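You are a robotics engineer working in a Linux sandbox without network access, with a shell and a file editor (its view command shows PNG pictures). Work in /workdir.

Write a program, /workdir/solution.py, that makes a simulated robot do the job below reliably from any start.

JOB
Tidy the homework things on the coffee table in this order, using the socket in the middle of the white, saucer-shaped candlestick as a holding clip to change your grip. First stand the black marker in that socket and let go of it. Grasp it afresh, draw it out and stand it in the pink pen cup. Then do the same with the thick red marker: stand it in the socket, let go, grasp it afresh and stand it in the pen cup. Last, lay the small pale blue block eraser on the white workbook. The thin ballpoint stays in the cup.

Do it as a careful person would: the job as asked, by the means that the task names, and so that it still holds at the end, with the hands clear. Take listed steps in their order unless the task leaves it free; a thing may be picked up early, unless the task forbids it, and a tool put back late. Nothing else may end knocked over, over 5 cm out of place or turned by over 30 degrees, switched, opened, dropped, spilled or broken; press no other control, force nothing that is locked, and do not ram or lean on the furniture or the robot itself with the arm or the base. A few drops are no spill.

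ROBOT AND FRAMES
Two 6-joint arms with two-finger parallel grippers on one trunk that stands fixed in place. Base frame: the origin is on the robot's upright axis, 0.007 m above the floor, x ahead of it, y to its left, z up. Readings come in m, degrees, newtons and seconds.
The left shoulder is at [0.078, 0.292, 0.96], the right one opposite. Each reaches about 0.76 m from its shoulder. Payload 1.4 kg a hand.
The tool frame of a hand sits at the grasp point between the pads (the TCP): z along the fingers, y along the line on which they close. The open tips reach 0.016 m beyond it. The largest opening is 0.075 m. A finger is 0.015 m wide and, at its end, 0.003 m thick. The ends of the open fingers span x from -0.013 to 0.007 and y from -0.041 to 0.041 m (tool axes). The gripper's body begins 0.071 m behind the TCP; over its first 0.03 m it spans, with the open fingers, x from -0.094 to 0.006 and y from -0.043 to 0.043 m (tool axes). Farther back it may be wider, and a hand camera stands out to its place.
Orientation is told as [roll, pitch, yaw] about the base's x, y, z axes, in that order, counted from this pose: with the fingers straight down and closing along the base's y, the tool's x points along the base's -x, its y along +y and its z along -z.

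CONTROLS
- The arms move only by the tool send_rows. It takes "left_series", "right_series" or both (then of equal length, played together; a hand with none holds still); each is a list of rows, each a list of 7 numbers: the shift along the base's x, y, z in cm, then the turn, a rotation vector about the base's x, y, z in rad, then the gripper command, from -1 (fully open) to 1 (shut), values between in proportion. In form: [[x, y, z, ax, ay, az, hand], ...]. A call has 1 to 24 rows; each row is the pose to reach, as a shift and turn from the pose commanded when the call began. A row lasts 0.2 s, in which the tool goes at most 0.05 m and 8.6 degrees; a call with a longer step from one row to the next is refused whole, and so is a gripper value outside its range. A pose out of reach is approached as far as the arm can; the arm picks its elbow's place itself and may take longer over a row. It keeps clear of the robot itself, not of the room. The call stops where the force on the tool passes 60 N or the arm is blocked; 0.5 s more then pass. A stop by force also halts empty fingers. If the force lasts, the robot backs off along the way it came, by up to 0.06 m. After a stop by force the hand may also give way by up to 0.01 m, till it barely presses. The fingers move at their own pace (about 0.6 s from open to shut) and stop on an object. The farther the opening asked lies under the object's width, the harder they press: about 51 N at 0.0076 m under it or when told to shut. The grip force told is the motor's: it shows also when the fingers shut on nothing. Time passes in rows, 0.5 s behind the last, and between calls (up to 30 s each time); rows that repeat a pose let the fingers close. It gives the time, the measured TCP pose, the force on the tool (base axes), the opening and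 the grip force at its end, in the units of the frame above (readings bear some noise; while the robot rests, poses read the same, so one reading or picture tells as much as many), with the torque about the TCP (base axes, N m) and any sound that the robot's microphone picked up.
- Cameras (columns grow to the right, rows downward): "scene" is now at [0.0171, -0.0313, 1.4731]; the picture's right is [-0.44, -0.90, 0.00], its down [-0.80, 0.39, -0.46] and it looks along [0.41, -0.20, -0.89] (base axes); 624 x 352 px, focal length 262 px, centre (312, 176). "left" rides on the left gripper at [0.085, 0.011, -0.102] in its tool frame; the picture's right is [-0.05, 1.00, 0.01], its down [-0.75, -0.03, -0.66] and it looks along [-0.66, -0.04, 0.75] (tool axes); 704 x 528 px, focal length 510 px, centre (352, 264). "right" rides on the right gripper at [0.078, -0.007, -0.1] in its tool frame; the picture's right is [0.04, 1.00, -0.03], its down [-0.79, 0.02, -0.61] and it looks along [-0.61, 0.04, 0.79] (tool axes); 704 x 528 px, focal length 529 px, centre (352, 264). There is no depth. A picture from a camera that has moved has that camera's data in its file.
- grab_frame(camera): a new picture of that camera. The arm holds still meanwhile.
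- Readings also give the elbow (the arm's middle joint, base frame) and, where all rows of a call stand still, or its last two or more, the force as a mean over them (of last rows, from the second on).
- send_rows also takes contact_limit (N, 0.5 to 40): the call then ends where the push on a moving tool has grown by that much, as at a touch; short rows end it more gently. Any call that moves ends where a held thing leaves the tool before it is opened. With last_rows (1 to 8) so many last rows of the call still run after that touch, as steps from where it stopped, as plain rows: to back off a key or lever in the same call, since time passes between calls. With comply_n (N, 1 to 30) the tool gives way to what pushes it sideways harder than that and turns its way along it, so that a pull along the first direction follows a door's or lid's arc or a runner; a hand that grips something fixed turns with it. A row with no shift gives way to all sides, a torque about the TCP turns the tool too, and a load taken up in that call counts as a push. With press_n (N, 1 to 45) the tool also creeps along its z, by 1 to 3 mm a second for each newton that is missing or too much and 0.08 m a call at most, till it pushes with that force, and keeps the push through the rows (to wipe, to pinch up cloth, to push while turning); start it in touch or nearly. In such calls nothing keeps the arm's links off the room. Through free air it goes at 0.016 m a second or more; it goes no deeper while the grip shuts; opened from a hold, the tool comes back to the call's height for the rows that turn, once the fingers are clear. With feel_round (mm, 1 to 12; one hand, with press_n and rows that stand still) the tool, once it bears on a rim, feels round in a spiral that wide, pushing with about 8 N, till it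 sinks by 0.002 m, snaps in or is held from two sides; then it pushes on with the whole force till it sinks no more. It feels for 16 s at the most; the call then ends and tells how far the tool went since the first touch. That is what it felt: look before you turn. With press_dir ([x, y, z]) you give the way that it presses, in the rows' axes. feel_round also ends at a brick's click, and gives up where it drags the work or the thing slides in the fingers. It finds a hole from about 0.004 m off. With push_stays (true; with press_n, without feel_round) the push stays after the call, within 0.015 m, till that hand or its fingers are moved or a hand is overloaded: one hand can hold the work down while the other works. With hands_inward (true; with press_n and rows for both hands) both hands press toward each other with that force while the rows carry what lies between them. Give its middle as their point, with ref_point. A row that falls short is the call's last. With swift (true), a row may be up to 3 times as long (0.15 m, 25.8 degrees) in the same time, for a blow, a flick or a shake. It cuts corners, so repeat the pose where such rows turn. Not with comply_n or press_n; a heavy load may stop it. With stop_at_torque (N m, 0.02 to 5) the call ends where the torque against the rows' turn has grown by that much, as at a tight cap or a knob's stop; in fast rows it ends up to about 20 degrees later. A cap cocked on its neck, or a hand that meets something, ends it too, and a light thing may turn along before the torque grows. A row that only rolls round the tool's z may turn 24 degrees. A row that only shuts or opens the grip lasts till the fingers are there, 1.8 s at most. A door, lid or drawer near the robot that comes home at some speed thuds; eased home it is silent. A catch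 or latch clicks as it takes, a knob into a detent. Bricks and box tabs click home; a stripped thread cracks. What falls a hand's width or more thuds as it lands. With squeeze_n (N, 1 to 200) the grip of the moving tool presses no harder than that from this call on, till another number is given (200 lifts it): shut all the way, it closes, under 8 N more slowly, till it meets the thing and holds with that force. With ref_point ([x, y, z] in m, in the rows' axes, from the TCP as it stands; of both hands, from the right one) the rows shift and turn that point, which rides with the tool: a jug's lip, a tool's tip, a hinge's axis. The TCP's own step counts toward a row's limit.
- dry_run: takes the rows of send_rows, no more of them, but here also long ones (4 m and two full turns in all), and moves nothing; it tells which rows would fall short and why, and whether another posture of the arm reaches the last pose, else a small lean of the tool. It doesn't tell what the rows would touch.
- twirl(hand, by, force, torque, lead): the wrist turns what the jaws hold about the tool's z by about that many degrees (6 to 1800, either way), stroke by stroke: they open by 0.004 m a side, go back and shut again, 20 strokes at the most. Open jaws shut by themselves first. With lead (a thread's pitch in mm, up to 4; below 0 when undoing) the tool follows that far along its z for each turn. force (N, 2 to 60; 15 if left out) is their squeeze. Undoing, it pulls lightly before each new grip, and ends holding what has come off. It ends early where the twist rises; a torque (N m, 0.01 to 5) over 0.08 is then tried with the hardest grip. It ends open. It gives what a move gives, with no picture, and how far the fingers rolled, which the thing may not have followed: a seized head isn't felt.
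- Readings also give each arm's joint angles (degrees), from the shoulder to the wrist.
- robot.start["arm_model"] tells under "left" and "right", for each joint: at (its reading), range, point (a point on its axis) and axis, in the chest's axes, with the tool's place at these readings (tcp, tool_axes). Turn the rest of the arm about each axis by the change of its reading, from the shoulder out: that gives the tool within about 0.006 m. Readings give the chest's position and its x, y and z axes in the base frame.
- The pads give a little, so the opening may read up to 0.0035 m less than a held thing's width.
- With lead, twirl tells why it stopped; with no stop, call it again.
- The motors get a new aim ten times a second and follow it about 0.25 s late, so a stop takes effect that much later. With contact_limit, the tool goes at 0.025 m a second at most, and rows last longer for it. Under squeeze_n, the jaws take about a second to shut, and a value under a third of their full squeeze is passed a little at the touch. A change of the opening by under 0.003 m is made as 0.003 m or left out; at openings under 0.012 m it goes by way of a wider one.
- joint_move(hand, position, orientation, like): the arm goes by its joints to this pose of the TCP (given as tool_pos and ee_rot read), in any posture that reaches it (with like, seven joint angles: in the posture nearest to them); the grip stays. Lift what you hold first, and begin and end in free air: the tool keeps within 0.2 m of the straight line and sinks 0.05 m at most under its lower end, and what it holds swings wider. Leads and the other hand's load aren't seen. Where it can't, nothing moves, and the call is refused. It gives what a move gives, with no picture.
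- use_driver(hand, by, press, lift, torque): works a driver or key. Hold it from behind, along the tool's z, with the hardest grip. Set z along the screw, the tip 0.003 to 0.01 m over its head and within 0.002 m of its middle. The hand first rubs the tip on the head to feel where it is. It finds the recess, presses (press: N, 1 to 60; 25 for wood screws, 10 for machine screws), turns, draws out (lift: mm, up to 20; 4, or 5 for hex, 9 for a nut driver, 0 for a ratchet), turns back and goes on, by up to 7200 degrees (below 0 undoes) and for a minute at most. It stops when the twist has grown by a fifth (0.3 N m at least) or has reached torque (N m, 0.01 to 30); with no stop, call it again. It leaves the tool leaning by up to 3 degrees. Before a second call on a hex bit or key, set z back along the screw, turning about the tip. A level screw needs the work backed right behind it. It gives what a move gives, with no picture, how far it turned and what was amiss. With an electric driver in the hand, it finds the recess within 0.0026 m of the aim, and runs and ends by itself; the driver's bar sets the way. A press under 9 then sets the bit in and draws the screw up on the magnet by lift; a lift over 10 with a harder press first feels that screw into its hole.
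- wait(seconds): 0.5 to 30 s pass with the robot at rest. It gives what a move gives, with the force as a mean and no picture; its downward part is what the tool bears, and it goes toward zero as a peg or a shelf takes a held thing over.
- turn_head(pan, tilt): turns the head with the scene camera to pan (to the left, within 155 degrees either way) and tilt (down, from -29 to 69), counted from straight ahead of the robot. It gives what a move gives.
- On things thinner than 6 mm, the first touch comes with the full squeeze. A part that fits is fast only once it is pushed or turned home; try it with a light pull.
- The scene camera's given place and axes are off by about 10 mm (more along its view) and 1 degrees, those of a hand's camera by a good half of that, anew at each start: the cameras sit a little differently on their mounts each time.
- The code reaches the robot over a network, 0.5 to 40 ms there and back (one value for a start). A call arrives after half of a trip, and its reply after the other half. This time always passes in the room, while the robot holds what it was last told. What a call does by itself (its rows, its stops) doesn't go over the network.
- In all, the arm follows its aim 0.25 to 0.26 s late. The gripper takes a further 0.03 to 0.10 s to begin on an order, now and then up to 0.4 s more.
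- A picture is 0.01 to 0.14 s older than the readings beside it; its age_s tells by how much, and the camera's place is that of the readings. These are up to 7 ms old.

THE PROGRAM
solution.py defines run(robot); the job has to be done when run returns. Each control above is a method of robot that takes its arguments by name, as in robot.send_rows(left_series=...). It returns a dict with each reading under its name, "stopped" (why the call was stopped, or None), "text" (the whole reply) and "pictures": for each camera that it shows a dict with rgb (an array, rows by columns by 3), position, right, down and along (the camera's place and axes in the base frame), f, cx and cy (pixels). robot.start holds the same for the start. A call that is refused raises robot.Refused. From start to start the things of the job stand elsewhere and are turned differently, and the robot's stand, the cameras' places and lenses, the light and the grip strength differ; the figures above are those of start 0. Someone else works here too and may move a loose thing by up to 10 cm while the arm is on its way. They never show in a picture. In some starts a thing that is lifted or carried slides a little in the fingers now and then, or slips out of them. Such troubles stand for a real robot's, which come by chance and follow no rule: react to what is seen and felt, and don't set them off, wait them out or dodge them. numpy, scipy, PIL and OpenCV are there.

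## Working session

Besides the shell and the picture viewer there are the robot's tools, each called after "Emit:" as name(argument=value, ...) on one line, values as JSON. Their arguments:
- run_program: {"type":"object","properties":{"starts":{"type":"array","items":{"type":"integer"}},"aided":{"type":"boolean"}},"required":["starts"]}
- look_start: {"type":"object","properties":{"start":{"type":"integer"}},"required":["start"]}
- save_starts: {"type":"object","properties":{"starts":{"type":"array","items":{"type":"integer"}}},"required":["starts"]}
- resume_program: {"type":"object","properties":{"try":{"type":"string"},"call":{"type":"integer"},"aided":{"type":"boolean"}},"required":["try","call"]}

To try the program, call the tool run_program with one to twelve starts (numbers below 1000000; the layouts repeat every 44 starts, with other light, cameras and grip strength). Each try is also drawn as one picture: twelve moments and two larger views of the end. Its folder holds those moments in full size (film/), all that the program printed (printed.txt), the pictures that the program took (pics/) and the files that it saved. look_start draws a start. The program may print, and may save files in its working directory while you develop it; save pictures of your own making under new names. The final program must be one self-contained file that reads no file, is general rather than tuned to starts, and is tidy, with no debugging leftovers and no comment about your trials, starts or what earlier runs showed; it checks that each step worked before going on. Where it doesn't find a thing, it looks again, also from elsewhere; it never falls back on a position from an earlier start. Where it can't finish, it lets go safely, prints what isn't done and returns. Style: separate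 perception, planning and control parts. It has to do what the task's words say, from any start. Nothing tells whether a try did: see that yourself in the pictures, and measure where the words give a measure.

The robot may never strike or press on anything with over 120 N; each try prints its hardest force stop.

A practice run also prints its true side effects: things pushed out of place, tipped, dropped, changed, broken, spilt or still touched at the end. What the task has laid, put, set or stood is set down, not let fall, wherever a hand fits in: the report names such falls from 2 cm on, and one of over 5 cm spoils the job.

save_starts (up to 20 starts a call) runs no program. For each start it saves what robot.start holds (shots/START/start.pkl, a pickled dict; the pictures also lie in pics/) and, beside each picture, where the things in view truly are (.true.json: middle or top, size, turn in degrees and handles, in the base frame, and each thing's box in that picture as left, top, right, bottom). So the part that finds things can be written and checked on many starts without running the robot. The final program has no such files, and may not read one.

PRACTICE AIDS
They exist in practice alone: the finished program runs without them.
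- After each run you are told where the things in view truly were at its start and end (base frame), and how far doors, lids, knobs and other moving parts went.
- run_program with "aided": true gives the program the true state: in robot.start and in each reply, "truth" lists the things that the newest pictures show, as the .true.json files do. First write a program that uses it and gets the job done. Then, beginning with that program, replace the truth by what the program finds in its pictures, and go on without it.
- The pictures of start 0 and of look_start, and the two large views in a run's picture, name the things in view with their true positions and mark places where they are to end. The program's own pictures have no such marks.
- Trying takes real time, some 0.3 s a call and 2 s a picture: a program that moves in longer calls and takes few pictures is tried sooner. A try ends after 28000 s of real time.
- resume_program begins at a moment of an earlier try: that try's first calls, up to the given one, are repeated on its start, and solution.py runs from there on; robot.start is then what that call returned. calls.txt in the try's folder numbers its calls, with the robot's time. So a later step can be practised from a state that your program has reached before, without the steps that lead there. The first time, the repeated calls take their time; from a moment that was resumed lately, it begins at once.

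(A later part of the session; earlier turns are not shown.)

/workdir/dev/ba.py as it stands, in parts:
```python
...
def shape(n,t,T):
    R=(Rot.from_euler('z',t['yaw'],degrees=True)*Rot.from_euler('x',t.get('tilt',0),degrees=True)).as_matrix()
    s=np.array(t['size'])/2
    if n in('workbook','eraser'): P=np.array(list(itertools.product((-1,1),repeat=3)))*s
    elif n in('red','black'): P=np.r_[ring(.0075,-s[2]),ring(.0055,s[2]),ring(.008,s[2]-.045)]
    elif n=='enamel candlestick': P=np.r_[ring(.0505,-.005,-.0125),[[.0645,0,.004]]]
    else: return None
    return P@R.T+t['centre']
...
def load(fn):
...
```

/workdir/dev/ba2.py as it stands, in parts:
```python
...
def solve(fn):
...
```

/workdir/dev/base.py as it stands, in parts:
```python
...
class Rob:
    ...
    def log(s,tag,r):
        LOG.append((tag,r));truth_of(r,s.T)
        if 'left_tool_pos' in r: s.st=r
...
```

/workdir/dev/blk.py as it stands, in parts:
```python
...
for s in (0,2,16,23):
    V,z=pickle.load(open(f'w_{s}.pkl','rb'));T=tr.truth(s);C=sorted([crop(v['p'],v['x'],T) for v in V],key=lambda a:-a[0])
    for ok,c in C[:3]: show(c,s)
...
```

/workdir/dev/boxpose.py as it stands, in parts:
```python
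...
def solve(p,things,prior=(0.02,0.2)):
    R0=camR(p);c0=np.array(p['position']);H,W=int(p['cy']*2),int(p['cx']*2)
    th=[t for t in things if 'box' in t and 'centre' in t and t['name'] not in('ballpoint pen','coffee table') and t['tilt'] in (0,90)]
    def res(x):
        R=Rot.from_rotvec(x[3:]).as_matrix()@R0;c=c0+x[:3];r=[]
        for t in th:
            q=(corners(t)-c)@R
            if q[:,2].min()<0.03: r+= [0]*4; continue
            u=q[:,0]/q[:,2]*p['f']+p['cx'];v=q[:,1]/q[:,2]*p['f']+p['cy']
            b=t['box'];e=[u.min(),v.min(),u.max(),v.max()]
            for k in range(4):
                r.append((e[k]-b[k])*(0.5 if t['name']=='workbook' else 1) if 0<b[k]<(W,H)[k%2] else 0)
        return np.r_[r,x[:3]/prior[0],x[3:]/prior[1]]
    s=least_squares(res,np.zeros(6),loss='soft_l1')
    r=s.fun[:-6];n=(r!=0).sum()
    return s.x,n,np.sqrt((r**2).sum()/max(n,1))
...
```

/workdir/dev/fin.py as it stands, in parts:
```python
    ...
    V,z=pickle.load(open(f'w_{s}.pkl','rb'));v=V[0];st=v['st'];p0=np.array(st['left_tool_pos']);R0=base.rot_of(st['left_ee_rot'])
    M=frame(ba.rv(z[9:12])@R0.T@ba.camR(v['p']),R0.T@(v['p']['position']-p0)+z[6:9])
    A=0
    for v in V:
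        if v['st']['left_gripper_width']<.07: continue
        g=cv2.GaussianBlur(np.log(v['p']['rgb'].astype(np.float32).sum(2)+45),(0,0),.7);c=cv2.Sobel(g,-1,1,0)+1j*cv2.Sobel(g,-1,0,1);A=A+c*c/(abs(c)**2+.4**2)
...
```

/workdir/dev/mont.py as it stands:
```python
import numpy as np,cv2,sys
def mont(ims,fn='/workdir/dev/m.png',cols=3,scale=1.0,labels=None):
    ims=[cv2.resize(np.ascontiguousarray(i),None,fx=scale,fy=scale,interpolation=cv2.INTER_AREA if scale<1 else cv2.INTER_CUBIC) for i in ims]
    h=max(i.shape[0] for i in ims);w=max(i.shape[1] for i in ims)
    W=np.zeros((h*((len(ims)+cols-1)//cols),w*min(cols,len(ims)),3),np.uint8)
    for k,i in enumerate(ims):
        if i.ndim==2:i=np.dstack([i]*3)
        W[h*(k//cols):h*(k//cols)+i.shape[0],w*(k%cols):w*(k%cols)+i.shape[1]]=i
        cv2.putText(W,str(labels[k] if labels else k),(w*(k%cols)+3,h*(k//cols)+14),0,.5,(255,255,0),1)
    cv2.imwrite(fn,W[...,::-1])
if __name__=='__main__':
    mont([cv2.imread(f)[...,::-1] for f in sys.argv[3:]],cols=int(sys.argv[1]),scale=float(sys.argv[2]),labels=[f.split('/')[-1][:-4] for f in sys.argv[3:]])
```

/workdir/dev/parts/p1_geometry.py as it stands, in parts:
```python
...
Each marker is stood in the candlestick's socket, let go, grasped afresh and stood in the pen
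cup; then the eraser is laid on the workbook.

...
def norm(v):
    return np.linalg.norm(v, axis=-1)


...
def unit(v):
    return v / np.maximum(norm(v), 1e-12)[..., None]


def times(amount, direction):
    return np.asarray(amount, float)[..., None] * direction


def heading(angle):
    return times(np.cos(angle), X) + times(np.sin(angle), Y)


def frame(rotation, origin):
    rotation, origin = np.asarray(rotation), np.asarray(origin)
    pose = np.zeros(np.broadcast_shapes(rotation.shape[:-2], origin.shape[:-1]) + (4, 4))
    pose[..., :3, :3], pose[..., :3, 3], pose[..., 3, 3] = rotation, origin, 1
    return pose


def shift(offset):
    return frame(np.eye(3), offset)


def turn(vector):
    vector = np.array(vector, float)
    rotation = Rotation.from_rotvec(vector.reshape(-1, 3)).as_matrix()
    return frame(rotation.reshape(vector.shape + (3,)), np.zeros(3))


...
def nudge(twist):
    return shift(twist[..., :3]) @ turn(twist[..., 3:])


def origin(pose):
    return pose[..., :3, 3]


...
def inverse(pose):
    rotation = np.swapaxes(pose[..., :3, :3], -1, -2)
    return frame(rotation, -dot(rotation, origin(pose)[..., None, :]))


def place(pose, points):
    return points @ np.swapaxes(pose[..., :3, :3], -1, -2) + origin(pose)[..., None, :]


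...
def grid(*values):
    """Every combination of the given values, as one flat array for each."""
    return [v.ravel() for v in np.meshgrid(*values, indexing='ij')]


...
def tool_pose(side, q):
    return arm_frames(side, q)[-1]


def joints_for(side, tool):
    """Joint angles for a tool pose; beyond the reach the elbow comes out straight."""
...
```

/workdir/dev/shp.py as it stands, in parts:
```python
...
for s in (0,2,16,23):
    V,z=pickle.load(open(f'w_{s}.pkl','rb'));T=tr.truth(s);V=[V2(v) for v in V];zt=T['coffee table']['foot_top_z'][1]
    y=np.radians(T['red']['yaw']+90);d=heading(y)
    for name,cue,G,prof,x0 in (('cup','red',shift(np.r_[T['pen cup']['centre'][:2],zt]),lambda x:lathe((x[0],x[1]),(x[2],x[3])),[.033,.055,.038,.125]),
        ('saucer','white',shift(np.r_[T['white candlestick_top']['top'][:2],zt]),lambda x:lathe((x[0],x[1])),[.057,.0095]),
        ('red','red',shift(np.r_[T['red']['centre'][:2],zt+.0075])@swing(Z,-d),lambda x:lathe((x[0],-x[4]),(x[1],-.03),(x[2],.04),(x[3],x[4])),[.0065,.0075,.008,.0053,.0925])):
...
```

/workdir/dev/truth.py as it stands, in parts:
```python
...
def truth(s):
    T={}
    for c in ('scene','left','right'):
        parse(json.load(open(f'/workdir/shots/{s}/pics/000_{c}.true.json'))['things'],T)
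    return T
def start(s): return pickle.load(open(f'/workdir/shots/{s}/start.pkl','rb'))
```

View /workdir/dev/m.png

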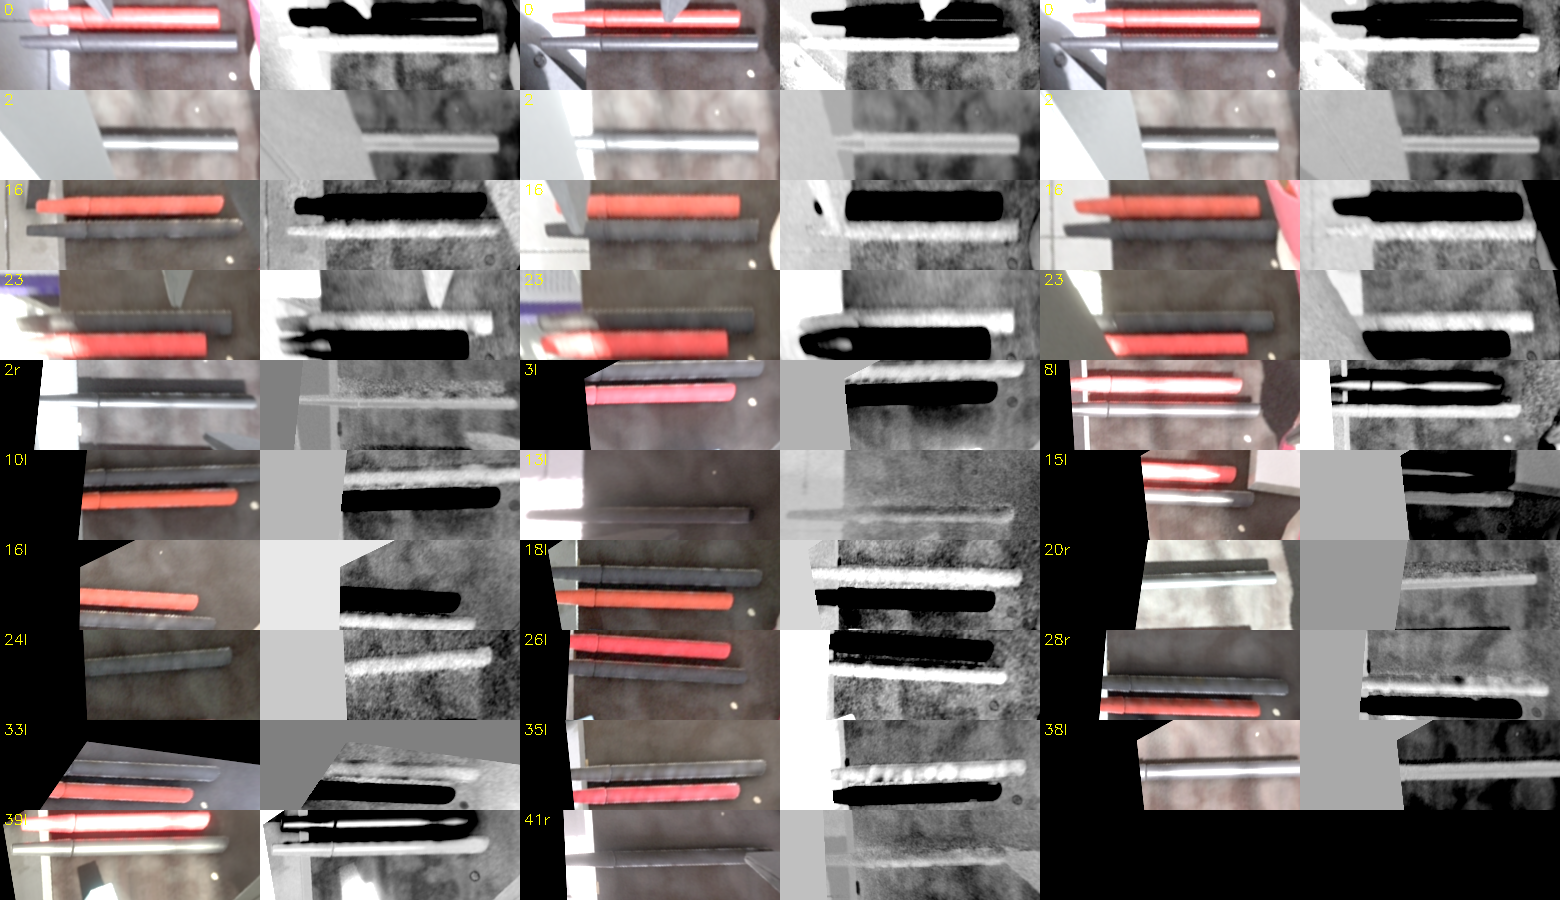

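```bash
cd /workdir/dev/parts
cat > p2_fit.py <<'EOF'


# ======================================================================================
# Perception, 1: what is estimated
# ======================================================================================

class Unknown:
    """Numbers that are estimated, with a prior belief that they are near zero."""

    def __init__(self, *sigma):
        self.sigma = np.maximum(sigma, 1e-7)
        self.value = np.zeros(len(sigma))


def lathe(*profile):
    """Corner points of a convex solid of revolution about z, from (radius, height) pairs."""
    ring = heading(np.linspace(0, 2 * np.pi, 36, endpoint=False))
    return np.vstack([radius * ring + height * Z for radius, height in profile])


def block(length, width, height):
    return np.array(list(itertools.product((-.5, .5), (-.5, .5), (0, 1)))) * [length, width, height]


class Kind:
    """What a thing looks like: its convex shape, the cue that shows its edge, its colour test."""

    def __init__(self, name, corners, cue, colour, size_sigma=(0.005, 0.005), yaw_step=180):
        self.name, self.corners, self.cue, self.colour = name, corners, cue, colour
        self.size = Unknown(*size_sigma)
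        self.size_axes = [0, 1, 2] if len(size_sigma) == 3 else [0, 0, 1]
        self.yaws = np.arange(0, 180, yaw_step) * DEG
        self.rest = np.eye(4)

    def sized(self, points):
        return points * (1 + self.size.value[..., None, self.size_axes])

    def extent(self):
        return np.ptp(self.sized(self.corners), axis=0)


class Pen(Kind):
    """A pen's z runs from its middle to its cap; at rest it lies along x."""

    def __init__(self, name, length, radius, cue, colour):
        corners = lathe((0.9 * radius, -length / 2), (0.97 * radius, length / 5),
                        (0.63 * radius, length / 2))
        super().__init__(name, corners, cue, colour, (0.03, 0.003), yaw_step=1.5)
        self.length, self.radius = length, radius
        self.rest = shift(radius * Z) @ turn(np.pi / 2 * Y)


CANDLESTICK = Kind('candlestick', lathe((0.0578, 0.009)), 'white',
                   lambda r, g, b: min(r, g, b) > max(45, 0.6 * max(r, g, b)))
CUP = Kind('pen cup', lathe((0.0346, 0.051), (0.042, 0.124)), 'red',
           lambda r, g, b: r > 1.15 * g + 10)
WORKBOOK = Kind('workbook', block(0.297, 0.21, 0.014), 'white',
                lambda r, g, b: min(r, g, b) > max(60, 0.6 * max(r, g, b)), (0.01, 0.01, 0.01), 1.5)
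ERASER = Kind('eraser', block(0.060, 0.0225, 0.026), 'blue',
              lambda r, g, b: b > max(50, 0.98 * r) and g > 0.98 * r, (0.06, 0.07, 0.07), 6)
BLACK = Pen('black marker', 0.215, 0.0075, 'bluish', lambda r, g, b: r < 1.35 * g + 5)
RED = Pen('red marker', 0.185, 0.0075, 'red', lambda r, g, b: r > 1.15 * g + 10)
BALLPOINT = Pen('ballpoint', 0.175, 0.004, 'dark', lambda r, g, b: True)

SOCKET_FLOOR, SOCKET_TOP = 0.005, 0.035
CUP_FLOOR, CUP_TOP, CUP_FLOOR_RADIUS, CUP_TOP_RADIUS = 0.004, 0.125, 0.0215, 0.038


class Table:
    """The table top; its height is measured, starting from that of a usual coffee table."""

    def __init__(self):
        self.error = Unknown(0.04)

    def height(self):
        return 0.43 + self.error.value[..., 0]

    def pose(self, view=None):
        return shift(times(self.height(), Z))

    def unknowns(self):
        return [self.error]


class InHand:
    """The carrier of whatever rides with the hand that takes the picture."""

    def pose(self, view):
        return view.tool()

    def unknowns(self):
        return []


class Body:
    """A thing whose pose on its carrier is known up to an error that is estimated."""

    def __init__(self, kind, carrier, guess, sigma, cues=None):
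        self.kind, self.carrier, self.guess, self.error = kind, carrier, guess, Unknown(*sigma)
        self.cues = cues or [kind.cue]

    def local(self):
        return self.guess @ nudge(self.error.value)

    def pose(self, view=None):
        return self.carrier.pose(view) @ self.local()

    def position(self):
        return origin(self.pose())

    def corners(self):
        return place(self.pose(), self.kind.sized(self.kind.corners))

    def in_camera(self, view, points):
        return place(inverse(view.camera()) @ self.pose(view), self.kind.sized(points))

    def unknowns(self):
        return [self.error, self.kind.size, *self.carrier.unknowns()]

    def silhouette(self, pixels):
        """Indices of the corners along the outline, given the corners' pixels."""
        hull = cv2.convexHull(pixels.astype(np.float32), returnPoints=False)[:, 0]
        return np.r_[hull, hull[0]]


class Finger(Body):
    """A finger's outline as the hand's own camera sees it: outer edge, tip, inner edge."""

    EDGE = np.array([(6.1, 20.9, -47), (5.9, 7, -13.2), (5.4, 2.7, 13.7), (5, 1.3, 15),
                     (3.8, 0.1, 14.6), (-4.3, -0.6, 12.6), (-19.6, 0.2, -0.2), (-45, 2, -28)]) / 1000

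    def __init__(self, sign, opening):
        edge = (self.EDGE + opening / 2 * Y) * [1, sign, 1]
        super().__init__(Kind('finger', edge, 'steady', None), InHand(), np.eye(4), np.zeros(6))

    def silhouette(self, pixels):
        return np.arange(len(pixels))


# ======================================================================================
# Perception, 2: pictures, and the fitting of outlines to their edges
# ======================================================================================

# Each cue turns a picture into one in which a thing is lighter than its ground,
# scaled so that a faint edge has a slope of about 1: (function of r, g, b; blur in pixels).
CUES = {
    'white': (lambda r, g, b: np.minimum(g, b) / 7, 0.7),
    'red': (lambda r, g, b: (r - g) / 5, 0.7),
    'blue': (lambda r, g, b: (1.6 * b - 0.6 * r) / 6, 0.7),
    'bluish': (lambda r, g, b: np.log((b + 15) / (r + 15)) / 0.007, 1.2),
    'dark': (lambda r, g, b: -np.log(r + g + 2 * b + 80) / 0.05, 0.7),
}


def sample(image, pixels, mode=cv2.INTER_LINEAR):
    where = np.clip(pixels, -9999, 9999).astype(np.float32).reshape(-1, pixels.shape[-2], 2)
    return cv2.remap(image, where, None, mode).reshape(pixels.shape[:-1] + image.shape[2:])


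def slopes_of(image):
    return np.dstack([cv2.Sobel(image, -1, 1, 0), cv2.Sobel(image, -1, 0, 1)]) / 8


def edge_strength(across, along):
    """The slope across an outline, as far as the picture's edge runs the outline's way."""
    return np.maximum(across - 1.5 * abs(along), 0)


def saturate(strength):
    return strength / (strength + 1)


class View:
    """One picture; subclasses know where its camera was."""

    def __init__(self, picture):
        self.rgb, self.focal = picture['rgb'], picture['f']
        self.centre = np.array([picture['cx'], picture['cy']]) - 0.5
        axes = Rotation.from_matrix(np.transpose([picture[k] for k in ('right', 'down', 'along')]))
        self.told = frame(axes.as_matrix(), picture['position'])
        self.free = np.pad(np.ones(np.subtract(self.rgb.shape[:2], 4), np.uint8), 2)
        self.cache = {}

    def pixels(self, points):
        return points[..., :2] / np.maximum(points[..., 2:], 0.01) * self.focal + self.centre

    def project(self, points):
        return self.pixels(place(inverse(self.camera()), points))

    def rays(self, pixels):
        """Directions in the camera's axes."""
        return unit(np.concatenate([(pixels - self.centre) / self.focal, 0 * pixels[..., :1] + 1], -1))

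    def on_level(self, pixels, height):
        camera = self.camera()
        rays = self.rays(pixels) @ camera[:3, :3].T
        return origin(camera) + times((height - camera[2, 3]) / np.minimum(rays[..., 2], -0.05), rays)

    def shows(self, pixels):
        return sample(self.free, pixels, cv2.INTER_NEAREST) > 0

    def cue(self, name):
        """The cue's picture and its slopes."""
        if name not in self.cache:
            function, blur = CUES[name]
            image = cv2.GaussianBlur(function(*cv2.split(self.rgb.astype(np.float32))), (0, 0), blur)
            self.cache[name] = image, slopes_of(image)
        return self.cache[name]

    def hide(self, pixels, margin):
        polygon = [np.clip(pixels, -9999, 9999).round().astype(np.int32)]
        cv2.fillPoly(self.free, polygon, 0)
        cv2.polylines(self.free, polygon, True, 0, 2 * margin)


class SceneView(View):
    def __init__(self, picture, mount_error):
        super().__init__(picture)
        self.mount_error, self.slack = mount_error, Unknown(*[0.003] * 3, *[0.2 * DEG] * 3)

    def camera(self):
        return self.told @ nudge(self.mount_error.value + self.slack.value)

    def unknowns(self):
        return [self.mount_error, self.slack]


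class Calibration:
    """How an arm's joints and its camera's mount differ from what the robot tells."""

    def __init__(self, side):
        self.side, self.done = side, False
        self.joint_error = Unknown(*np.array([1, 1.2, 1.5, 3, 2, 3]) * DEG)
        self.mount_error = Unknown(0.006, 0.006, 0.012, *[0.6 * DEG] * 3)
        self.latest = None

    def offset(self):
        return self.joint_error.value + self.latest.slack.value


class HandView(View):
    def __init__(self, picture, calibration, joints, opening):
        super().__init__(picture)
        self.calibration, self.joints, self.opening = calibration, joints, opening
        self.told_mount = inverse(tool_pose(calibration.side, joints)) @ self.told
        self.slack = Unknown(*[0.18 * DEG] * 6)
        calibration.latest = self

    def tool(self):
        error = self.calibration.joint_error.value + self.slack.value
        return tool_pose(self.calibration.side, self.joints + error)

    def mount(self):
        return self.told_mount @ nudge(self.calibration.mount_error.value)

    def camera(self):
        return self.tool() @ self.mount()

    def unknowns(self):
        return [self.calibration.joint_error, self.calibration.mount_error, self.slack]

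    def hide_hand(self):
        base = np.array([(-0.075, 0.002, -0.06), (0.006, 0, -0.08), (0.006, 0.028, -0.07)])
        parts = [(np.vstack([Finger.EDGE, base]) + self.opening / 2 * Y) * [1, sign, 1] for sign in (1, -1)]
        parts.append(np.array([(0.006, -0.07, -0.067), (0.006, 0.07, -0.067),
                               (0.006, 0.07, -0.12), (0.006, -0.07, -0.12)]))
        for part in parts:
            self.hide(self.pixels(place(inverse(self.mount()), part)), margin=3)


class Outline:
    """Points on a body's silhouette in one view, and the picture's edges that match them."""

    def __init__(self, body, view):
        self.body, self.view = body, view
        corners = body.kind.corners
        seen = body.in_camera(view, corners)
        pixels, depth = view.pixels(seen), np.maximum(seen[:, 2:], 0.01)
        order = body.silhouette(pixels)
        sides = np.diff(pixels[order], axis=0)
        way = np.r_[0, np.cumsum(norm(np.diff(seen[order], axis=0)))]
        count = int(np.clip(norm(sides).sum() / 2.5, 32, 200))
        at = np.interp((np.arange(count) + 0.5) / count * way[-1], way, np.arange(len(way)))
        side, part = at.astype(int), (at % 1)[:, None]
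        a, b = order[side], order[side + 1]
        self.points = corners[a] + part * (corners[b] - corners[a])
        self.pixels = view.pixels(seen[a] + part * (seen[b] - seen[a]))
        self.normals = unit(sides[side, ::-1] * [1, -1])
        self.visible = view.shows(self.pixels)
        self.weights = np.zeros(count)

    def strength(self, pixels):
        """How strong an edge like the outline's the picture has at these pixels."""
        best = 0
        for cue in self.body.cues:
            slope = sample(self.view.cue(cue)[1], pixels)
            across, along = (ndimage.uniform_filter1d(dot(slope, direction), 3, mode='wrap')
                             for direction in (-self.normals, self.normals[:, ::-1] * [1, -1]))
            best = np.maximum(best, edge_strength(abs(across) if cue == 'steady' else across, along))
        return best * self.view.shows(pixels)

    def match(self, reach):
        """Move each point along its normal to the best edge within reach."""
        steps = np.linspace(-reach, reach, 25)
        strength = self.strength(self.pixels + steps[:, None, None] * self.normals)
        best = (np.sqrt(strength) * (1 - 0.25 * (steps[:, None] / reach) ** 2)).argmax(0)
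        self.pixels = self.pixels + times(steps[best], self.normals)
        self.weights = saturate(strength.T[np.arange(len(best)), best]) * self.visible
        return self

    def score(self, reach=1.0):
        """From 0 to 1, how much of the visible outline, on all its sides, lies on edges."""
        if self.visible.mean() < 0.15:
            return 0.0
        steps = np.linspace(-reach, reach, 2 * int(np.ceil(reach)) + 1)
        support = saturate(self.strength(self.pixels + steps[:, None, None] * self.normals).max(0))
        support, normals = support[self.visible], self.normals[self.visible]
        lopsided = norm((support - support.mean()) @ normals) / len(support)
        return (support.mean() - 0.7 * lopsided) * min(1, 0.6 + 0.6 * self.visible.mean())

    def has_its_colour(self):
        seen = self.pixels[self.visible]
        if len(seen) < 5:
            return False
        inside = 0.65 * seen + 0.35 * seen.mean(0)
        colours = sample(self.view.rgb, inside).astype(float)
        return np.mean([self.body.kind.colour(*colour) for colour in colours]) > 0.4

    def misfit(self):
        return dot(self.view.pixels(self.body.in_camera(self.view, self.points)) - self.pixels,
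                   self.normals)

    def unknowns(self):
        return self.body.unknowns() + self.view.unknowns()


def linearise(function, unknowns, step=1e-6):
    """The function's value and its slopes, from one call on a stack of changed unknowns."""
    values = [u.value for u in unknowns]
    count = sum(map(len, values))
    changes = np.split(step * np.eye(count + 1, count, -1), np.cumsum([len(v) for v in values]), 1)
    for u, change in zip(unknowns, changes):
        u.value = u.value + change
    result = function()
    for u, value in zip(unknowns, values):
        u.value = value
    return result[0], (result[1:] - result[0]) / step


def adjust(outlines, unknowns, tolerance, rounds=2):
    """Robust least squares: change the unknowns so that the outlines lie on their edges."""
    ends = np.cumsum([len(u.value) for u in unknowns])
    columns = {u: np.arange(end - len(u.value), end) for u, end in zip(unknowns, ends)}
    sigma = np.concatenate([u.sigma for u in unknowns])
    for _ in range(rounds):
        matrix = np.eye(len(sigma))
        pull = -np.concatenate([u.value for u in unknowns]) / sigma
        for outline in outlines:
            used = [u for u in outline.unknowns() if u in columns]
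            misfit, slopes = linearise(outline.misfit, used)
            index = np.concatenate([columns[u] for u in used])
            slopes = slopes * sigma[index, None]
            weights = 0.2 * outline.weights / (1 + (misfit / tolerance) ** 2) ** 2
            matrix[np.ix_(index, index)] += (slopes * weights) @ slopes.T
            pull[index] -= (slopes * weights) @ misfit
        step = np.linalg.solve(matrix, pull) * sigma
        for u in unknowns:
            u.value = u.value + step[columns[u]]


def fit(bodies, views, unknowns, reaches=(6, 4, 2.5, 2)):
    """Pull the bodies' outlines onto the pictures' edges; gives the matched outlines."""
    for reach in reaches:
        outlines = [Outline(body, view).match(reach) for body in bodies for view in views]
        adjust(outlines, unknowns, reach)
    for outline in outlines:
        outline.weights = outline.weights / (1 + (outline.misfit() / 1.5) ** 2) ** 2
    return outlines


def best_fit(bodies, views, least):
    """Fit each of these guesses to the views; gives the one that fits best, if well enough."""
    best = None
    for body in bodies:
        fit([body], views, [body.error])
        outlines = [Outline(body, view) for view in views]
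        body.score = np.mean([o.score() * o.has_its_colour() for o in outlines])
        if body.score > least:
            best, least = body, body.score
    return best


def fit_fingers(views):
    """Find the camera's mount from the open fingers, the only edges that all views share."""
    doubled = 0
    for view in views:
        slope = view.cue('dark')[1] @ [1, 1j]
        doubled = doubled + slope ** 2 / (abs(slope) ** 2 + 0.3) / len(views)
    slope = 12 * np.sqrt(doubled) * abs(doubled) ** 1.5
    view = views[0]
    view.cache['steady'] = None, np.dstack([slope.real, slope.imag]).astype(np.float32)
    fingers = [Finger(sign, view.opening) for sign in (1, -1)]
    error = view.calibration.mount_error
    outlines = [Outline(finger, view) for finger in fingers]
    across = np.arange(-0.016, 0.0161, 0.0008)
    trials = []
    for depth in np.arange(-0.03, 0.031, 0.003):
        error.value = np.stack(grid(across, across, depth, 0, 0, 0), -1)
        support = sum(saturate(o.strength(view.pixels(o.body.in_camera(view, o.points)))).mean(-1)
                      for o in outlines)
        trials.append((support.max(), tuple(error.value[support.argmax()])))
    error.value = np.array(max(trials)[1])
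    return fit(fingers, [view], [error], reaches=(5, 4, 3, 2, 2))


def sweep(view, make, centre, radius, count):
    """The best few places and turns on the table for an outline, as bodies made by `make`."""
    first = make(centre, 0.0)
    corners = first.corners()
    level, reach = corners[:, 2].mean(), norm(np.ptp(corners, axis=0))
    centre = np.r_[centre[:2], level]
    cell = max(0.0016, 0.7 * norm(centre - origin(view.camera())) / view.focal)
    inner, border = int(radius / cell), int(0.6 * reach / cell)
    ticks = np.arange(-inner - border, inner + border + 1) * cell
    pixels = view.project(centre + times(ticks[None, :], X) + times(ticks[:, None], Y))
    slope = slopes_of(sample(view.cue(first.kind.cue)[0], pixels))
    free = cv2.erode(view.shows(pixels).astype(np.float32), np.ones((3, 3)))
    edges = []
    for c, s, _ in heading(np.arange(24) * 15 * DEG).tolist():
        strength = edge_strength(-c * slope[..., 0] - s * slope[..., 1], s * slope[..., 0] - c * slope[..., 1])
        edges.append(saturate(strength) * free)
    size = 2 * inner + 1
    scores = []
    for yaw in first.kind.yaws:
        spots = view.on_level(Outline(make(centre, yaw), view).pixels, level) - centre
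        normals = np.cross(Z, np.roll(spots, -1, 0) - np.roll(spots, 1, 0))
        bins = np.round(np.arctan2(normals[:, 1], normals[:, 0]) / (15 * DEG)).astype(int) % 24
        halves = (spots @ heading(yaw + np.pi / 2) > 0).astype(int)
        cells = np.clip(np.round(spots / cell).astype(int) + border, 0, 2 * border)
        support, seen = np.zeros((2, 2, size, size), np.float32)
        for i in np.linspace(0, len(spots) - 1, 48).astype(int):
            window = np.s_[cells[i, 1]:cells[i, 1] + size, cells[i, 0]:cells[i, 0] + size]
            support[halves[i]] += edges[bins[i]][window]
            seen[halves[i]] += free[window]
        support /= seen + 8
        scores.append(support[0] * support[1])
    scores = np.array(scores)
    top = scores.max(0)
    rows, columns = np.nonzero((top == ndimage.maximum_filter(top, 9)) & (top > 0.02))
    order = np.argsort(-top[rows, columns])[:count]
    return [make(centre + cell * np.array([c - inner, r - inner, 0]), first.kind.yaws[scores[:, r, c].argmax()])
            for r, c in zip(rows[order], columns[order])]
EOF
cat > p3_world.py <<'EOF'


# ======================================================================================
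# Perception, 3: where the things are
# ======================================================================================

class World:
    """The things' places and the cameras' errors, adjusted together over all sightings."""

    def __init__(self):
        self.table = Table()
        self.things = {}
        self.sightings = []
        self.scene_mount = Unknown(0.01, 0.01, 0.015, *[1 * DEG] * 3)

    def resting(self, kind, position, yaw, play=0.004, lift=0.0):
        """A thing that rests on the table; play is how far its height may seem off."""
        guess = shift(position * LEVEL + lift * Z) @ turn(yaw * Z) @ kind.rest
        if isinstance(kind, Pen):
            return Body(kind, self.table, guess, [play, 0.03, 0.03, 0.2, 0.7 * DEG, 0])
        return Body(kind, self.table, guess, [0.03, 0.03, play, 3 * play, 3 * play, 0.2 * (len(kind.yaws) > 1)])

    def detect(self, view, kind, centre, radius, lifts=(0.0,), least=0.45):
        """Search the table round a point for a resting thing, in one picture."""
        play = 0.004 if len(lifts) == 1 else 0.02
        guesses = []
        for lift in lifts:
            guesses += sweep(view, lambda at, yaw: self.resting(kind, at, yaw, play, lift),
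                             centre, radius, 4 if len(lifts) == 1 else 2)
        return best_fit(guesses, [view], least)

    def refine(self):
        """Adjust everything to all sightings, and drop those that don't agree with the rest."""
        while self.sightings:
            unknowns = list(dict.fromkeys(u for s in self.sightings for u in s.unknowns()))
            adjust(self.sightings, unknowns, tolerance=1000, rounds=3)
            errors = [np.sqrt(np.average(s.misfit() ** 2, weights=s.weights + 1e-9)) for s in self.sightings]
            if max(errors) < 2.5:
                return
            del self.sightings[np.argmax(errors)]
EOF
cd ..; cat > lib.py <<'EOF'
import pickle,glob,time,sys,os,truth as tr
from mont import mont
for _f in sorted(glob.glob('/workdir/dev/parts/p*.py')): exec(compile(open(_f).read(),_f,'exec'))
np.set_printoptions(precision=1,suppress=True,linewidth=220)
def told(st,c): return frame(Rotation.from_euler('xyz',st[c+'_ee_rot'],degrees=True).as_matrix()@np.diag([-1.,1,-1]),st[c+'_tool_pos'])
KN={'black':BLACK,'red':RED,'eraser':ERASER,'workbook':WORKBOOK,'pen cup':CUP,'white candlestick_top':CANDLESTICK,'ballpoint pen':BALLPOINT}
def tpos(T,n): return np.array(T[n].get('centre') or T[n]['top'])
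def draw(view,bodies,k=1,gamma=.7):
    im=np.clip((view.rgb/255.)**gamma*255,0,255).astype(np.uint8);im[view.free==0]//=2
    im=cv2.resize(im,None,fx=k,fy=k,interpolation=cv2.INTER_CUBIC)
    for b in bodies:
        if b is None: continue
        for u in (b if isinstance(b,Outline) else Outline(b,view)).pixels:
            x,y=((u+.5)*k).astype(int)
            if 0<=x<im.shape[1] and 0<=y<im.shape[0]: im[y:y+2,x:x+2]=(0,255,0)
    return im
EOF
cat > t_scene.py <<'EOF'
from lib import *
for s in range(int(sys.argv[1]),46,2):
    T=tr.truth(s);st=tr.start(s);W=World();v=SceneView(st['pictures']['scene'],W.scene_mount);o=f'{s:2d}';t=time.time()
    for n in ('pen cup','white candlestick_top','workbook','red','eraser','black'):
        b=W.detect(v,KN[n],np.array([.45,0,0]),.75,least=.1)
        o+=f' {n[:3]} '+('   -    ' if b is None or n not in T else '%.2f %3d'%(b.score,min(999,norm((b.position()-tpos(T,n))[:2])*1000)))
    print(o,'%.1fs'%(time.time()-t))
EOF
export OMP_NUM_THREADS=1; (python3 t_scene.py 0 > o0 &  python3 t_scene.py 1 > o1; wait; sort -n o0 o1)
```

```text
 0 pen 0.74  28 whi 0.81  31 wor 0.69  24 red 0.65  25 era 0.87  25 bla 0.64  43 2.9s
 1 pen 0.52  23 whi 0.54  20 wor 0.54  23 red 0.44  88 era 0.88  20 bla 0.53  27 2.5s
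 2 pen 0.78  27 whi 0.77  21 wor 0.38 740 red 0.62  44 era 0.88  21 bla 0.78  19 2.3s
 3 pen 0.84   9 whi 0.40 177 wor 0.63  13 red 0.51  77 era 0.88   9 bla 0.73 233 2.2s
 4 pen 0.79  14 whi 0.54  16 wor 0.88  21 red 0.73  22 era 0.86  19 bla 0.55  84 2.3s
 5 pen 0.76  29 whi 0.87  32 wor 0.58  26 red 0.69  10 era 0.73  27 bla 0.83 185 3.4s
 6 pen 0.80   6 whi 0.88   4 wor 0.50  12 red 0.62  40 era 0.86   6 bla 0.67 689 2.1s
 7 pen 0.56  10 whi 0.84  12 wor 0.55  17 red    -     era    -     bla 0.54 672 2.2s
 8 pen 0.77  20 whi 0.44 197 wor 0.44  19 red 0.62  22 era    -     bla 0.65  12 3.3s
 9 pen 0.79  18 whi 0.84  20 wor 0.52 900 red 0.64  36 era 0.83  18 bla 0.61 727 3.1s
10 pen 0.80   7 whi 0.50 999 wor 0.52   6 red 0.80   3 era 0.83   8 bla 0.75 702 2.2s
11 pen 0.77   3 whi 0.80   2 wor 0.59  16 red 0.49  67 era 0.86   3 bla 0.76 239 2.0s
12 pen 0.79   9 whi 0.89  10 wor 0.56 999 red 0.66  19 era 0.53 386 bla 0.70 263 3.4s
13 pen 0.72  22 whi 0.85  22 wor 0.63  36 red 0.74  18 era 0.78  24 bla 0.40 673 2.7s
14 pen 0.78  16 whi 0.90  19 wor 0.47 456 red 0.83  20 era 0.87  20 bla 0.67  17 2.7s
15 pen 0.74  25 whi 0.69  25 wor 0.72  24 red 0.53  37 era 0.81  28 bla 0.66 916 3.1s
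16 pen 0.77  44 whi 0.72 437 wor 0.52 906 red 0.79  37 era 0.86  43 bla 0.84 827 2.7s
17 pen 0.74  22 whi 0.85  25 wor 0.59  20 red 0.38  17 era 0.86  21 bla 0.48 701 2.7s
18 pen 0.81  16 whi 0.78  13 wor 0.61 999 red 0.84  16 era 0.88  12 bla 0.75  29 3.1s
19 pen 0.77  39 whi 0.88  39 wor 0.72  41 red 0.43  37 era 0.54  39 bla 0.41  38 3.2s
20 pen 0.59  12 whi 0.83   7 wor 0.60 999 red 0.41  45 era 0.80  11 bla 0.73   9 2.3s
21 pen 0.76  16 whi 0.87  16 wor 0.63  16 red 0.23 110 era 0.86  16 bla 0.74 974 3.0s
22 pen 0.77  21 whi 0.75  20 wor 0.53  26 red 0.60  20 era 0.81  20 bla 0.46 121 2.1s
23 pen 0.78   6 whi 0.63   8 wor 0.73  13 red 0.55  66 era 0.88  10 bla 0.64  75 3.2s
24 pen 0.84  16 whi 0.80  17 wor 0.62  20 red 0.81  18 era 0.90  16 bla 0.58  25 2.7s
25 pen 0.79  28 whi 0.82  31 wor 0.61  28 red 0.49  20 era 0.86  26 bla 0.67 629 1.9s
26 pen 0.81   8 whi 0.57   5 wor 0.51 999 red 0.83   6 era 0.88   8 bla 0.59  88 2.9s
27 pen 0.72   6 whi 0.54   7 wor 0.75   5 red 0.33  87 era 0.86   4 bla 0.73 654 2.9s
28 pen 0.77  28 whi 0.84  29 wor 0.59  27 red 0.82  30 era 0.87  26 bla 0.76 201 2.5s
29 pen 0.79  28 whi 0.71  29 wor 0.84  32 red 0.42 101 era 0.88  31 bla 0.51 677 3.5s
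30 pen 0.78  11 whi 0.86  12 wor 0.52  11 red 0.60  35 era 0.83   8 bla 0.58 795 1.9s
31 pen 0.82  19 whi 0.55  14 wor 0.61 999 red 0.72  17 era 0.82  18 bla 0.63 164 2.0s
32 pen 0.78  13 whi 0.88  12 wor 0.53  16 red 0.82  17 era 0.84  19 bla 0.70 463 2.0s
33 pen 0.83   4 whi 0.90   6 wor 0.56  12 red 0.41  89 era 0.88   9 bla 0.68 962 3.1s
34 pen 0.67  27 whi 0.83  32 wor 0.52 466 red 0.33  95 era 0.84  29 bla 0.50 718 2.4s
35 pen 0.81  20 whi 0.64  21 wor 0.55  14 red 0.68  17 era 0.77  15 bla 0.63  13 2.5s
36 pen 0.80   1 whi 0.90   1 wor 0.64   0 red 0.54  52 era 0.89   2 bla 0.60 762 2.1s
37 pen 0.83  12 whi 0.59  18 wor 0.76  12 red 0.76  19 era 0.78 292 bla 0.50  23 2.1s
38 pen 0.53  17 whi 0.66  13 wor 0.58  15 red 0.31 100 era 0.71  17 bla 0.49  35 3.1s
39 pen 0.78   3 whi 0.48 393 wor 0.46   2 red 0.36   5 era    -     bla 0.64  36 2.0s
40 pen 0.79  19 whi 0.63  17 wor 0.73  29 red 0.37 106 era 0.76  18 bla 0.67 836 3.0s
41 pen 0.80  14 whi 0.49  22 wor 0.56  15 red 0.81  11 era 0.86  12 bla 0.69 860 3.3s
42 pen 0.78  20 whi 0.86  21 wor 0.65  22 red 0.33  86 era 0.89  18 bla 0.50 948 2.5s
43 pen 0.79   2 whi 0.90   2 wor 0.77   6 red 0.51  64 era 0.88   0 bla 0.71 660 3.0s
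44 pen 0.84  16 whi 0.91  15 wor 0.58  19 red 0.81  14 era 0.89  14 bla 0.61 847 2.2s
45 pen 0.78  18 whi 0.90  16 wor 0.58  20 red 0.48  93 era 0.90  15 bla 0.76 304 2.9s
```

```bash
cd /workdir/dev; cat > t_cal.py <<'EOF'
from lib import *
ims=[];lab=[]
for s in map(int,sys.argv[1:]):
    T=tr.truth(s);V,z=pickle.load(open(f'w_{s}.pkl','rb'));W=World();C=Calibration('left');t=time.time()
    for k in KN.values(): k.size.value*=0
    V=[HandView(v['p'],C,joints_for('left',told(v['st'],'left')),v['st']['left_gripper_width']) for v in V]
    A=V[:21:3];W.sightings+=fit_fingers(A);print(s,'mount',origin(A[0].mount())*1000-origin(A[0].told_mount)*1000,C.mount_error.value[3:]/DEG,'was',z[6:9]*1000,'%.1fs'%(time.time()-t))
    for v in V: v.hide_hand()
    for n in ('white candlestick_top','pen cup'):
        W.things[n]=W.resting(KN[n],tpos(T,n)+.01,0,play=.0007);o=[]
        for v in A:
            b=W.detect(v,KN[n],tpos(T,n),.08,lifts=(-.04,-.02,0,.02,.04));o.append(b.score*100 if b else 0)
            if b: ol=fit([b],[v],[b.error],(2,))[0];ol.body=W.things[n];W.sightings.append(ol)
        print('  ',n,np.array(o))
    W.refine();print('   kept',len(W.sightings),'dq',C.joint_error.value/DEG,'was',np.degrees(z[:6])*[-1,1,1,1,1,-1],'table',(W.table.height()-T['coffee table']['foot_top_z'][1])*1000,[(W.things[n].position()-tpos(T,n))[:2]*1000 for n in W.things],CUP.size.value*100,CANDLESTICK.size.value*100,'%.1fs'%(time.time()-t))
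    print('   slack',np.array([norm(v.slack.value) for v in A])/DEG*10, 'rms',np.array([np.sqrt(np.average(s.misfit() ** 2, weights=s.weights + 1e-9)) for s in W.sightings]))
    for n in ('black','red','eraser'):
        o=''
        for v in V:
            y=np.radians(T[n]['yaw']+90)
            if Outline(W.resting(KN[n],tpos(T,n),y),v).visible.mean()<.5: continue
            b=W.detect(v,KN[n],tpos(T,n),.2,least=.1)
            o+=' -' if b is None else ' %.2f%s'%(b.score,((b.position()-tpos(T,n))*1000).round().astype(int))
            if n=='black' and lab.count(s)<3: ims.append(draw(v,[b])[:400]);lab.append(s)
        print('  ',n,o.replace('  ',' '))
mont(ims,cols=3,scale=.75,labels=lab)
EOF
export OMP_NUM_THREADS=1; python3 t_cal.py 0 2 16 23
```

```text
0 mount [  5.2  -1.3 -11.6] [ 0.2  0.3 -0.1] was [  5.9   0.1 -11.9] 1.0s
   white candlestick_top [87.5 87.4 86.  80.6 76.2 86.  81.7]
   pen cup [69.5 68.8 55.7 69.4 69.7 66.4 69.9]
   kept 16 dq [ 0.6 -0.4  0.7 -0.4  0.1  0.6] was [ 0.3 -0.4  0.5 -0.1  0.1  0.3] table 6.508446227642906 [array([-2.6,  0.7]), array([-3. ,  3.9])] [1.3 0.3] [-0.5  0. ] 2.0s
   slack [0.9 2.  2.6 2.7 3.6 1.9 2.5] rms [0.2 0.3 0.2 0.2 0.2 0.2 0.3 0.2 0.2 0.6 0.4 0.3 0.3 0.5 0.5 0.4]
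   black  0.78[23 2 6] 0.78[5 3 5] 0.67[2 5 9] 0.73[1 1 3] 0.83[ 0 -2 4] 0.77[1 0 4] 0.87[-1 3 7] 0.80[3 3 4] 0.70[1 1 4]
   red  0.84[0 2 5] 0.83[6 3 4] 0.78[3 2 3] 0.82[1 2 3] 0.84[1 1 5] 0.83[0 3 7] 0.82[1 3 5]
   eraser  0.86[-1 1 -5] 0.90[-2 1 -4] 0.87[ 3 3 -7] 0.81[ 0 2 -7] 0.90[ 2 3 -6] 0.65[ 0 -4 -6] 0.89[ 0 5 -7] 0.77[ 1 -1 -4] 0.83[-1 1 -6] 0.69[-2 -5 -5] 0.84[-1 0 -6] 0.70[ 0 -3 -7] 0.87[ 1 2 -4] 0.89[ 0 2 -6] 0.82[ 0 1 -6] 0.84[ 1 2 -8] 0.90[-1 3 -3] 0.80[ 0 4 -8]
2 mount [ 3.1 -8.8 -1.8] [ 0.2 -0.4 -0.5] was [ 2.7 -8.8  0.5] 0.9s
   white candlestick_top [82.6 87.9 87.9 87.7 85.  88.7 87.8]
   pen cup [61.3 52.6 61.9 64.4 66.7 62.5 56.8]
   kept 16 dq [ 0.2  1.2  0.4 -3.8  1.   0.7] was [-0.5 -1.2  3.5 -5.2  1.3 -1.3] table -8.385904643904151 [array([4.2, 2.9]), array([1.5, 3. ])] [ 0.5 -0.4] [-0.1  0. ] 1.9s
   slack [1.4 3.1 2.2 2.5 2.9 1.3 1.6] rms [0.2 0.3 0.4 0.5 0.3 0.4 0.4 0.3 0.3 0.6 2.1 0.8 0.7 1.7 1.1 1.7]
   black  0.78[-1 12 -9] 0.79[-1 11 -9] 0.71[-160 -97  -9] 0.76[21 11 -9] 0.75[ 2 8 -9] 0.80[ 1 8 -9] 0.65[ -5  9 -10] 0.76[ -3  9 -13] 0.79[ 1 9 -9] 0.80[ 1  9 -10] 0.72[ -5 13 -11] 0.74[ 1 14 -10]
   red  0.67[ 2 10 -8] 0.73[ -1 11 -10] 0.76[ 2 7 -8] 0.77[ 1 11 -7] 0.76[ 0 2 -9] 0.72[ 5 8 -9] 0.77[ 4 9 -8] 0.81[ 5 10 -8] 0.64[-1 10 -7] 0.71[ 4 8 -9] 0.74[ 3 10 -8] 0.37[ 0  8 -10] 0.79[ 3 13 -8]
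   eraser  0.69[ 5 11 -28] 0.88[ 4  9 -22] 0.89[ 3  8 -25] 0.89[ 3  7 -24] 0.89[ 3  9 -25] 0.90[ 2  5 -23] 0.90[ 3  7 -24] 0.70[ 5 11 -22] 0.75[ 4  7 -22] 0.89[ 1  3 -23] 0.88[ 6  6 -23] 0.79[ 2 10 -25] 0.89[ 4  7 -22] 0.87[ -2  4 -21] 0.89[ 3  6 -23] 0.90[ 4  6 -25] 0.88[ 2  6 -23] 0.88[ 3  8 -23] 0.83[ 3 10 -25] 0.89[ 2  7 -24] 0.89[ 5  7 -22] 0.89[ 5  7 -24] 0.82[ 2  9 -24] 0.69[ 5 13 -22] 0.88[ 5 11 -22]
16 mount [-0.5 -2.  -5.4] [-0.1 -0.1 -0.4] was [-0.2 -1.3 -6.5] 0.9s
   white candlestick_top [87.9 82.5 88.2 87.1 83.7 87.6 89.8]
   pen cup [76.9 81.2 81.9 75.9 80.  81.2 80.3]
   kept 16 dq [ 1.1  0.4  0.3 -4.8 -1.4  2.6] was [ 0.1 -0.8  4.2 -7.  -1.4  1.6] table 0.6610801113647313 [array([14.8,  4.6]), array([15.5,  7. ])] [ 1. -0.] [-0.2  0. ] 1.9s
   slack [1.2 1.5 1.4 2.9 2.8 1.3 1.5] rms [0.3 0.2 0.2 0.2 0.2 0.2 0.2 0.2 0.2 0.4 0.2 0.3 0.3 0.3 0.3 0.4]
   black  0.78[16 3 2] 0.76[39 2 2] 0.73[17 6 2] 0.72[13 7 5] 0.83[-174 -180  0] 0.66[18 5 -3] 0.68[59 4 3] 0.67[16 8 -1] 0.72[13 7 1] 0.80[62 4 0] 0.77[19 5 -1] 0.72[16 9 3] 0.72[20 7 3] 0.70[20 9 1] 0.63[37 4 -1]
   red  0.82[16 1 -2] 0.82[18 3 -3] 0.80[14 4 -2] 0.80[17 5 -1] 0.84[22 5 0] 0.76[16 8 -2] 0.79[15 6 -2] 0.82[14 4 -2] 0.81[20 7 0] 0.81[19 6 -2] 0.78[19 6 -1] 0.81[17 9 -2] 0.76[20 5 0]
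   eraser  0.84[ 19  6 -20] 0.90[ 18  2 -20] 0.88[ 18  0 -18] 0.70[ 16  6 -14] 0.90[ 16 -1 -22] 0.75[ 22  5 -23] 0.77[ 21  4 -22] 0.81[ 19  6 -22] 0.89[ 18  2 -18] 0.76[ 25  7 -22] 0.85[ 16  6 -16] 0.89[ 14  3 -18] 0.86[ 14  3 -16] 0.89[ 21  2 -21] 0.90[ 17  3 -19] 0.69[ 18  3 -16] 0.89[ 16  5 -15] 0.90[ 13  5 -21] 0.77[ 17  7 -24] 0.89[ 16  6 -18] 0.84[ 16  4 -18]
23 mount [  4.5  -5.3 -16.7] [-0.4  0.  -0.3] was [  8.2  -6.5 -23.6] 1.1s
   white candlestick_top [82.1 88.4 85.2 86.8  0.  81.5 82.2]
   pen cup [80.3 68.5 62.8  0.  77.1  0.  78.7]
   kept 13 dq [-1.   0.6  0.1 -3.4 -0.2 -3.7] was [-0.1  0.3  1.6 -4.4 -0.2 -4.6] table 0.6718898578079169 [array([ 0.4, -9.9]), array([-7.5, -8. ])] [0.3 0. ] [-0.4  0. ] 2.1s
   slack [1.6 3.1 1.4 3.8 3.  1.7 1.5] rms [0.2 0.4 0.3 0.2 0.3 0.2 0.2 0.3 0.2 0.5 0.4 0.2 0.3]
   black  0.73[48 -3 -1] 0.74[-8 1 4] 0.66[-10 -11 -3] 0.70[55 -6 -1] 0.65[24 -9 -4] 0.75[-103  -5  0] 0.76[-106 -88  -1] 0.77[-15  2  2] 0.79[-12 -1 -1] 0.73[-10  6  4] 0.79[-17 -1 -2] 0.76[-14  1 -2] 0.41[-158 -186  0] 0.76[-9 3 0] 0.77[-13  2  2]
   red  0.72[-10  0  0] 0.81[-7 -4 0] 0.78[-9 -5 0] 0.76[-11 -3  0] 0.77[-7 -3 -1] 0.80[-8 -4 -2] 0.78[-6 0 -1] 0.83[-11 -2 -1] 0.78[-8 -1 -1] 0.79[-10 -1 -1] 0.77[-12  0 -1] 0.74[-11 -4  0] 0.78[-7 0 -1] 0.74[-11 -4 -1]
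   eraser  0.91[ 0 -4 -11] 0.86[ 0 -6 -9] 0.89[ 0 -4 -11] 0.90[ 0 -6 -9] 0.88[ 1 -6 -12] 0.87[ 1 -3 -11] 0.87[ 2 -3 -9] 0.92[ 1 -6 -9] 0.83[ 3 -5 -9] 0.86[-3 -6 -6] 0.89[ 1 -4 -10] 0.86[-3 -3 -9] 0.85[-4 -3 -9] 0.85[ 2 -4 -10] 0.87[ -3 -4 -10] 0.90[ 0 -5 -9] 0.87[ 0 -4 -10] 0.87[-3 -5 -7]
```

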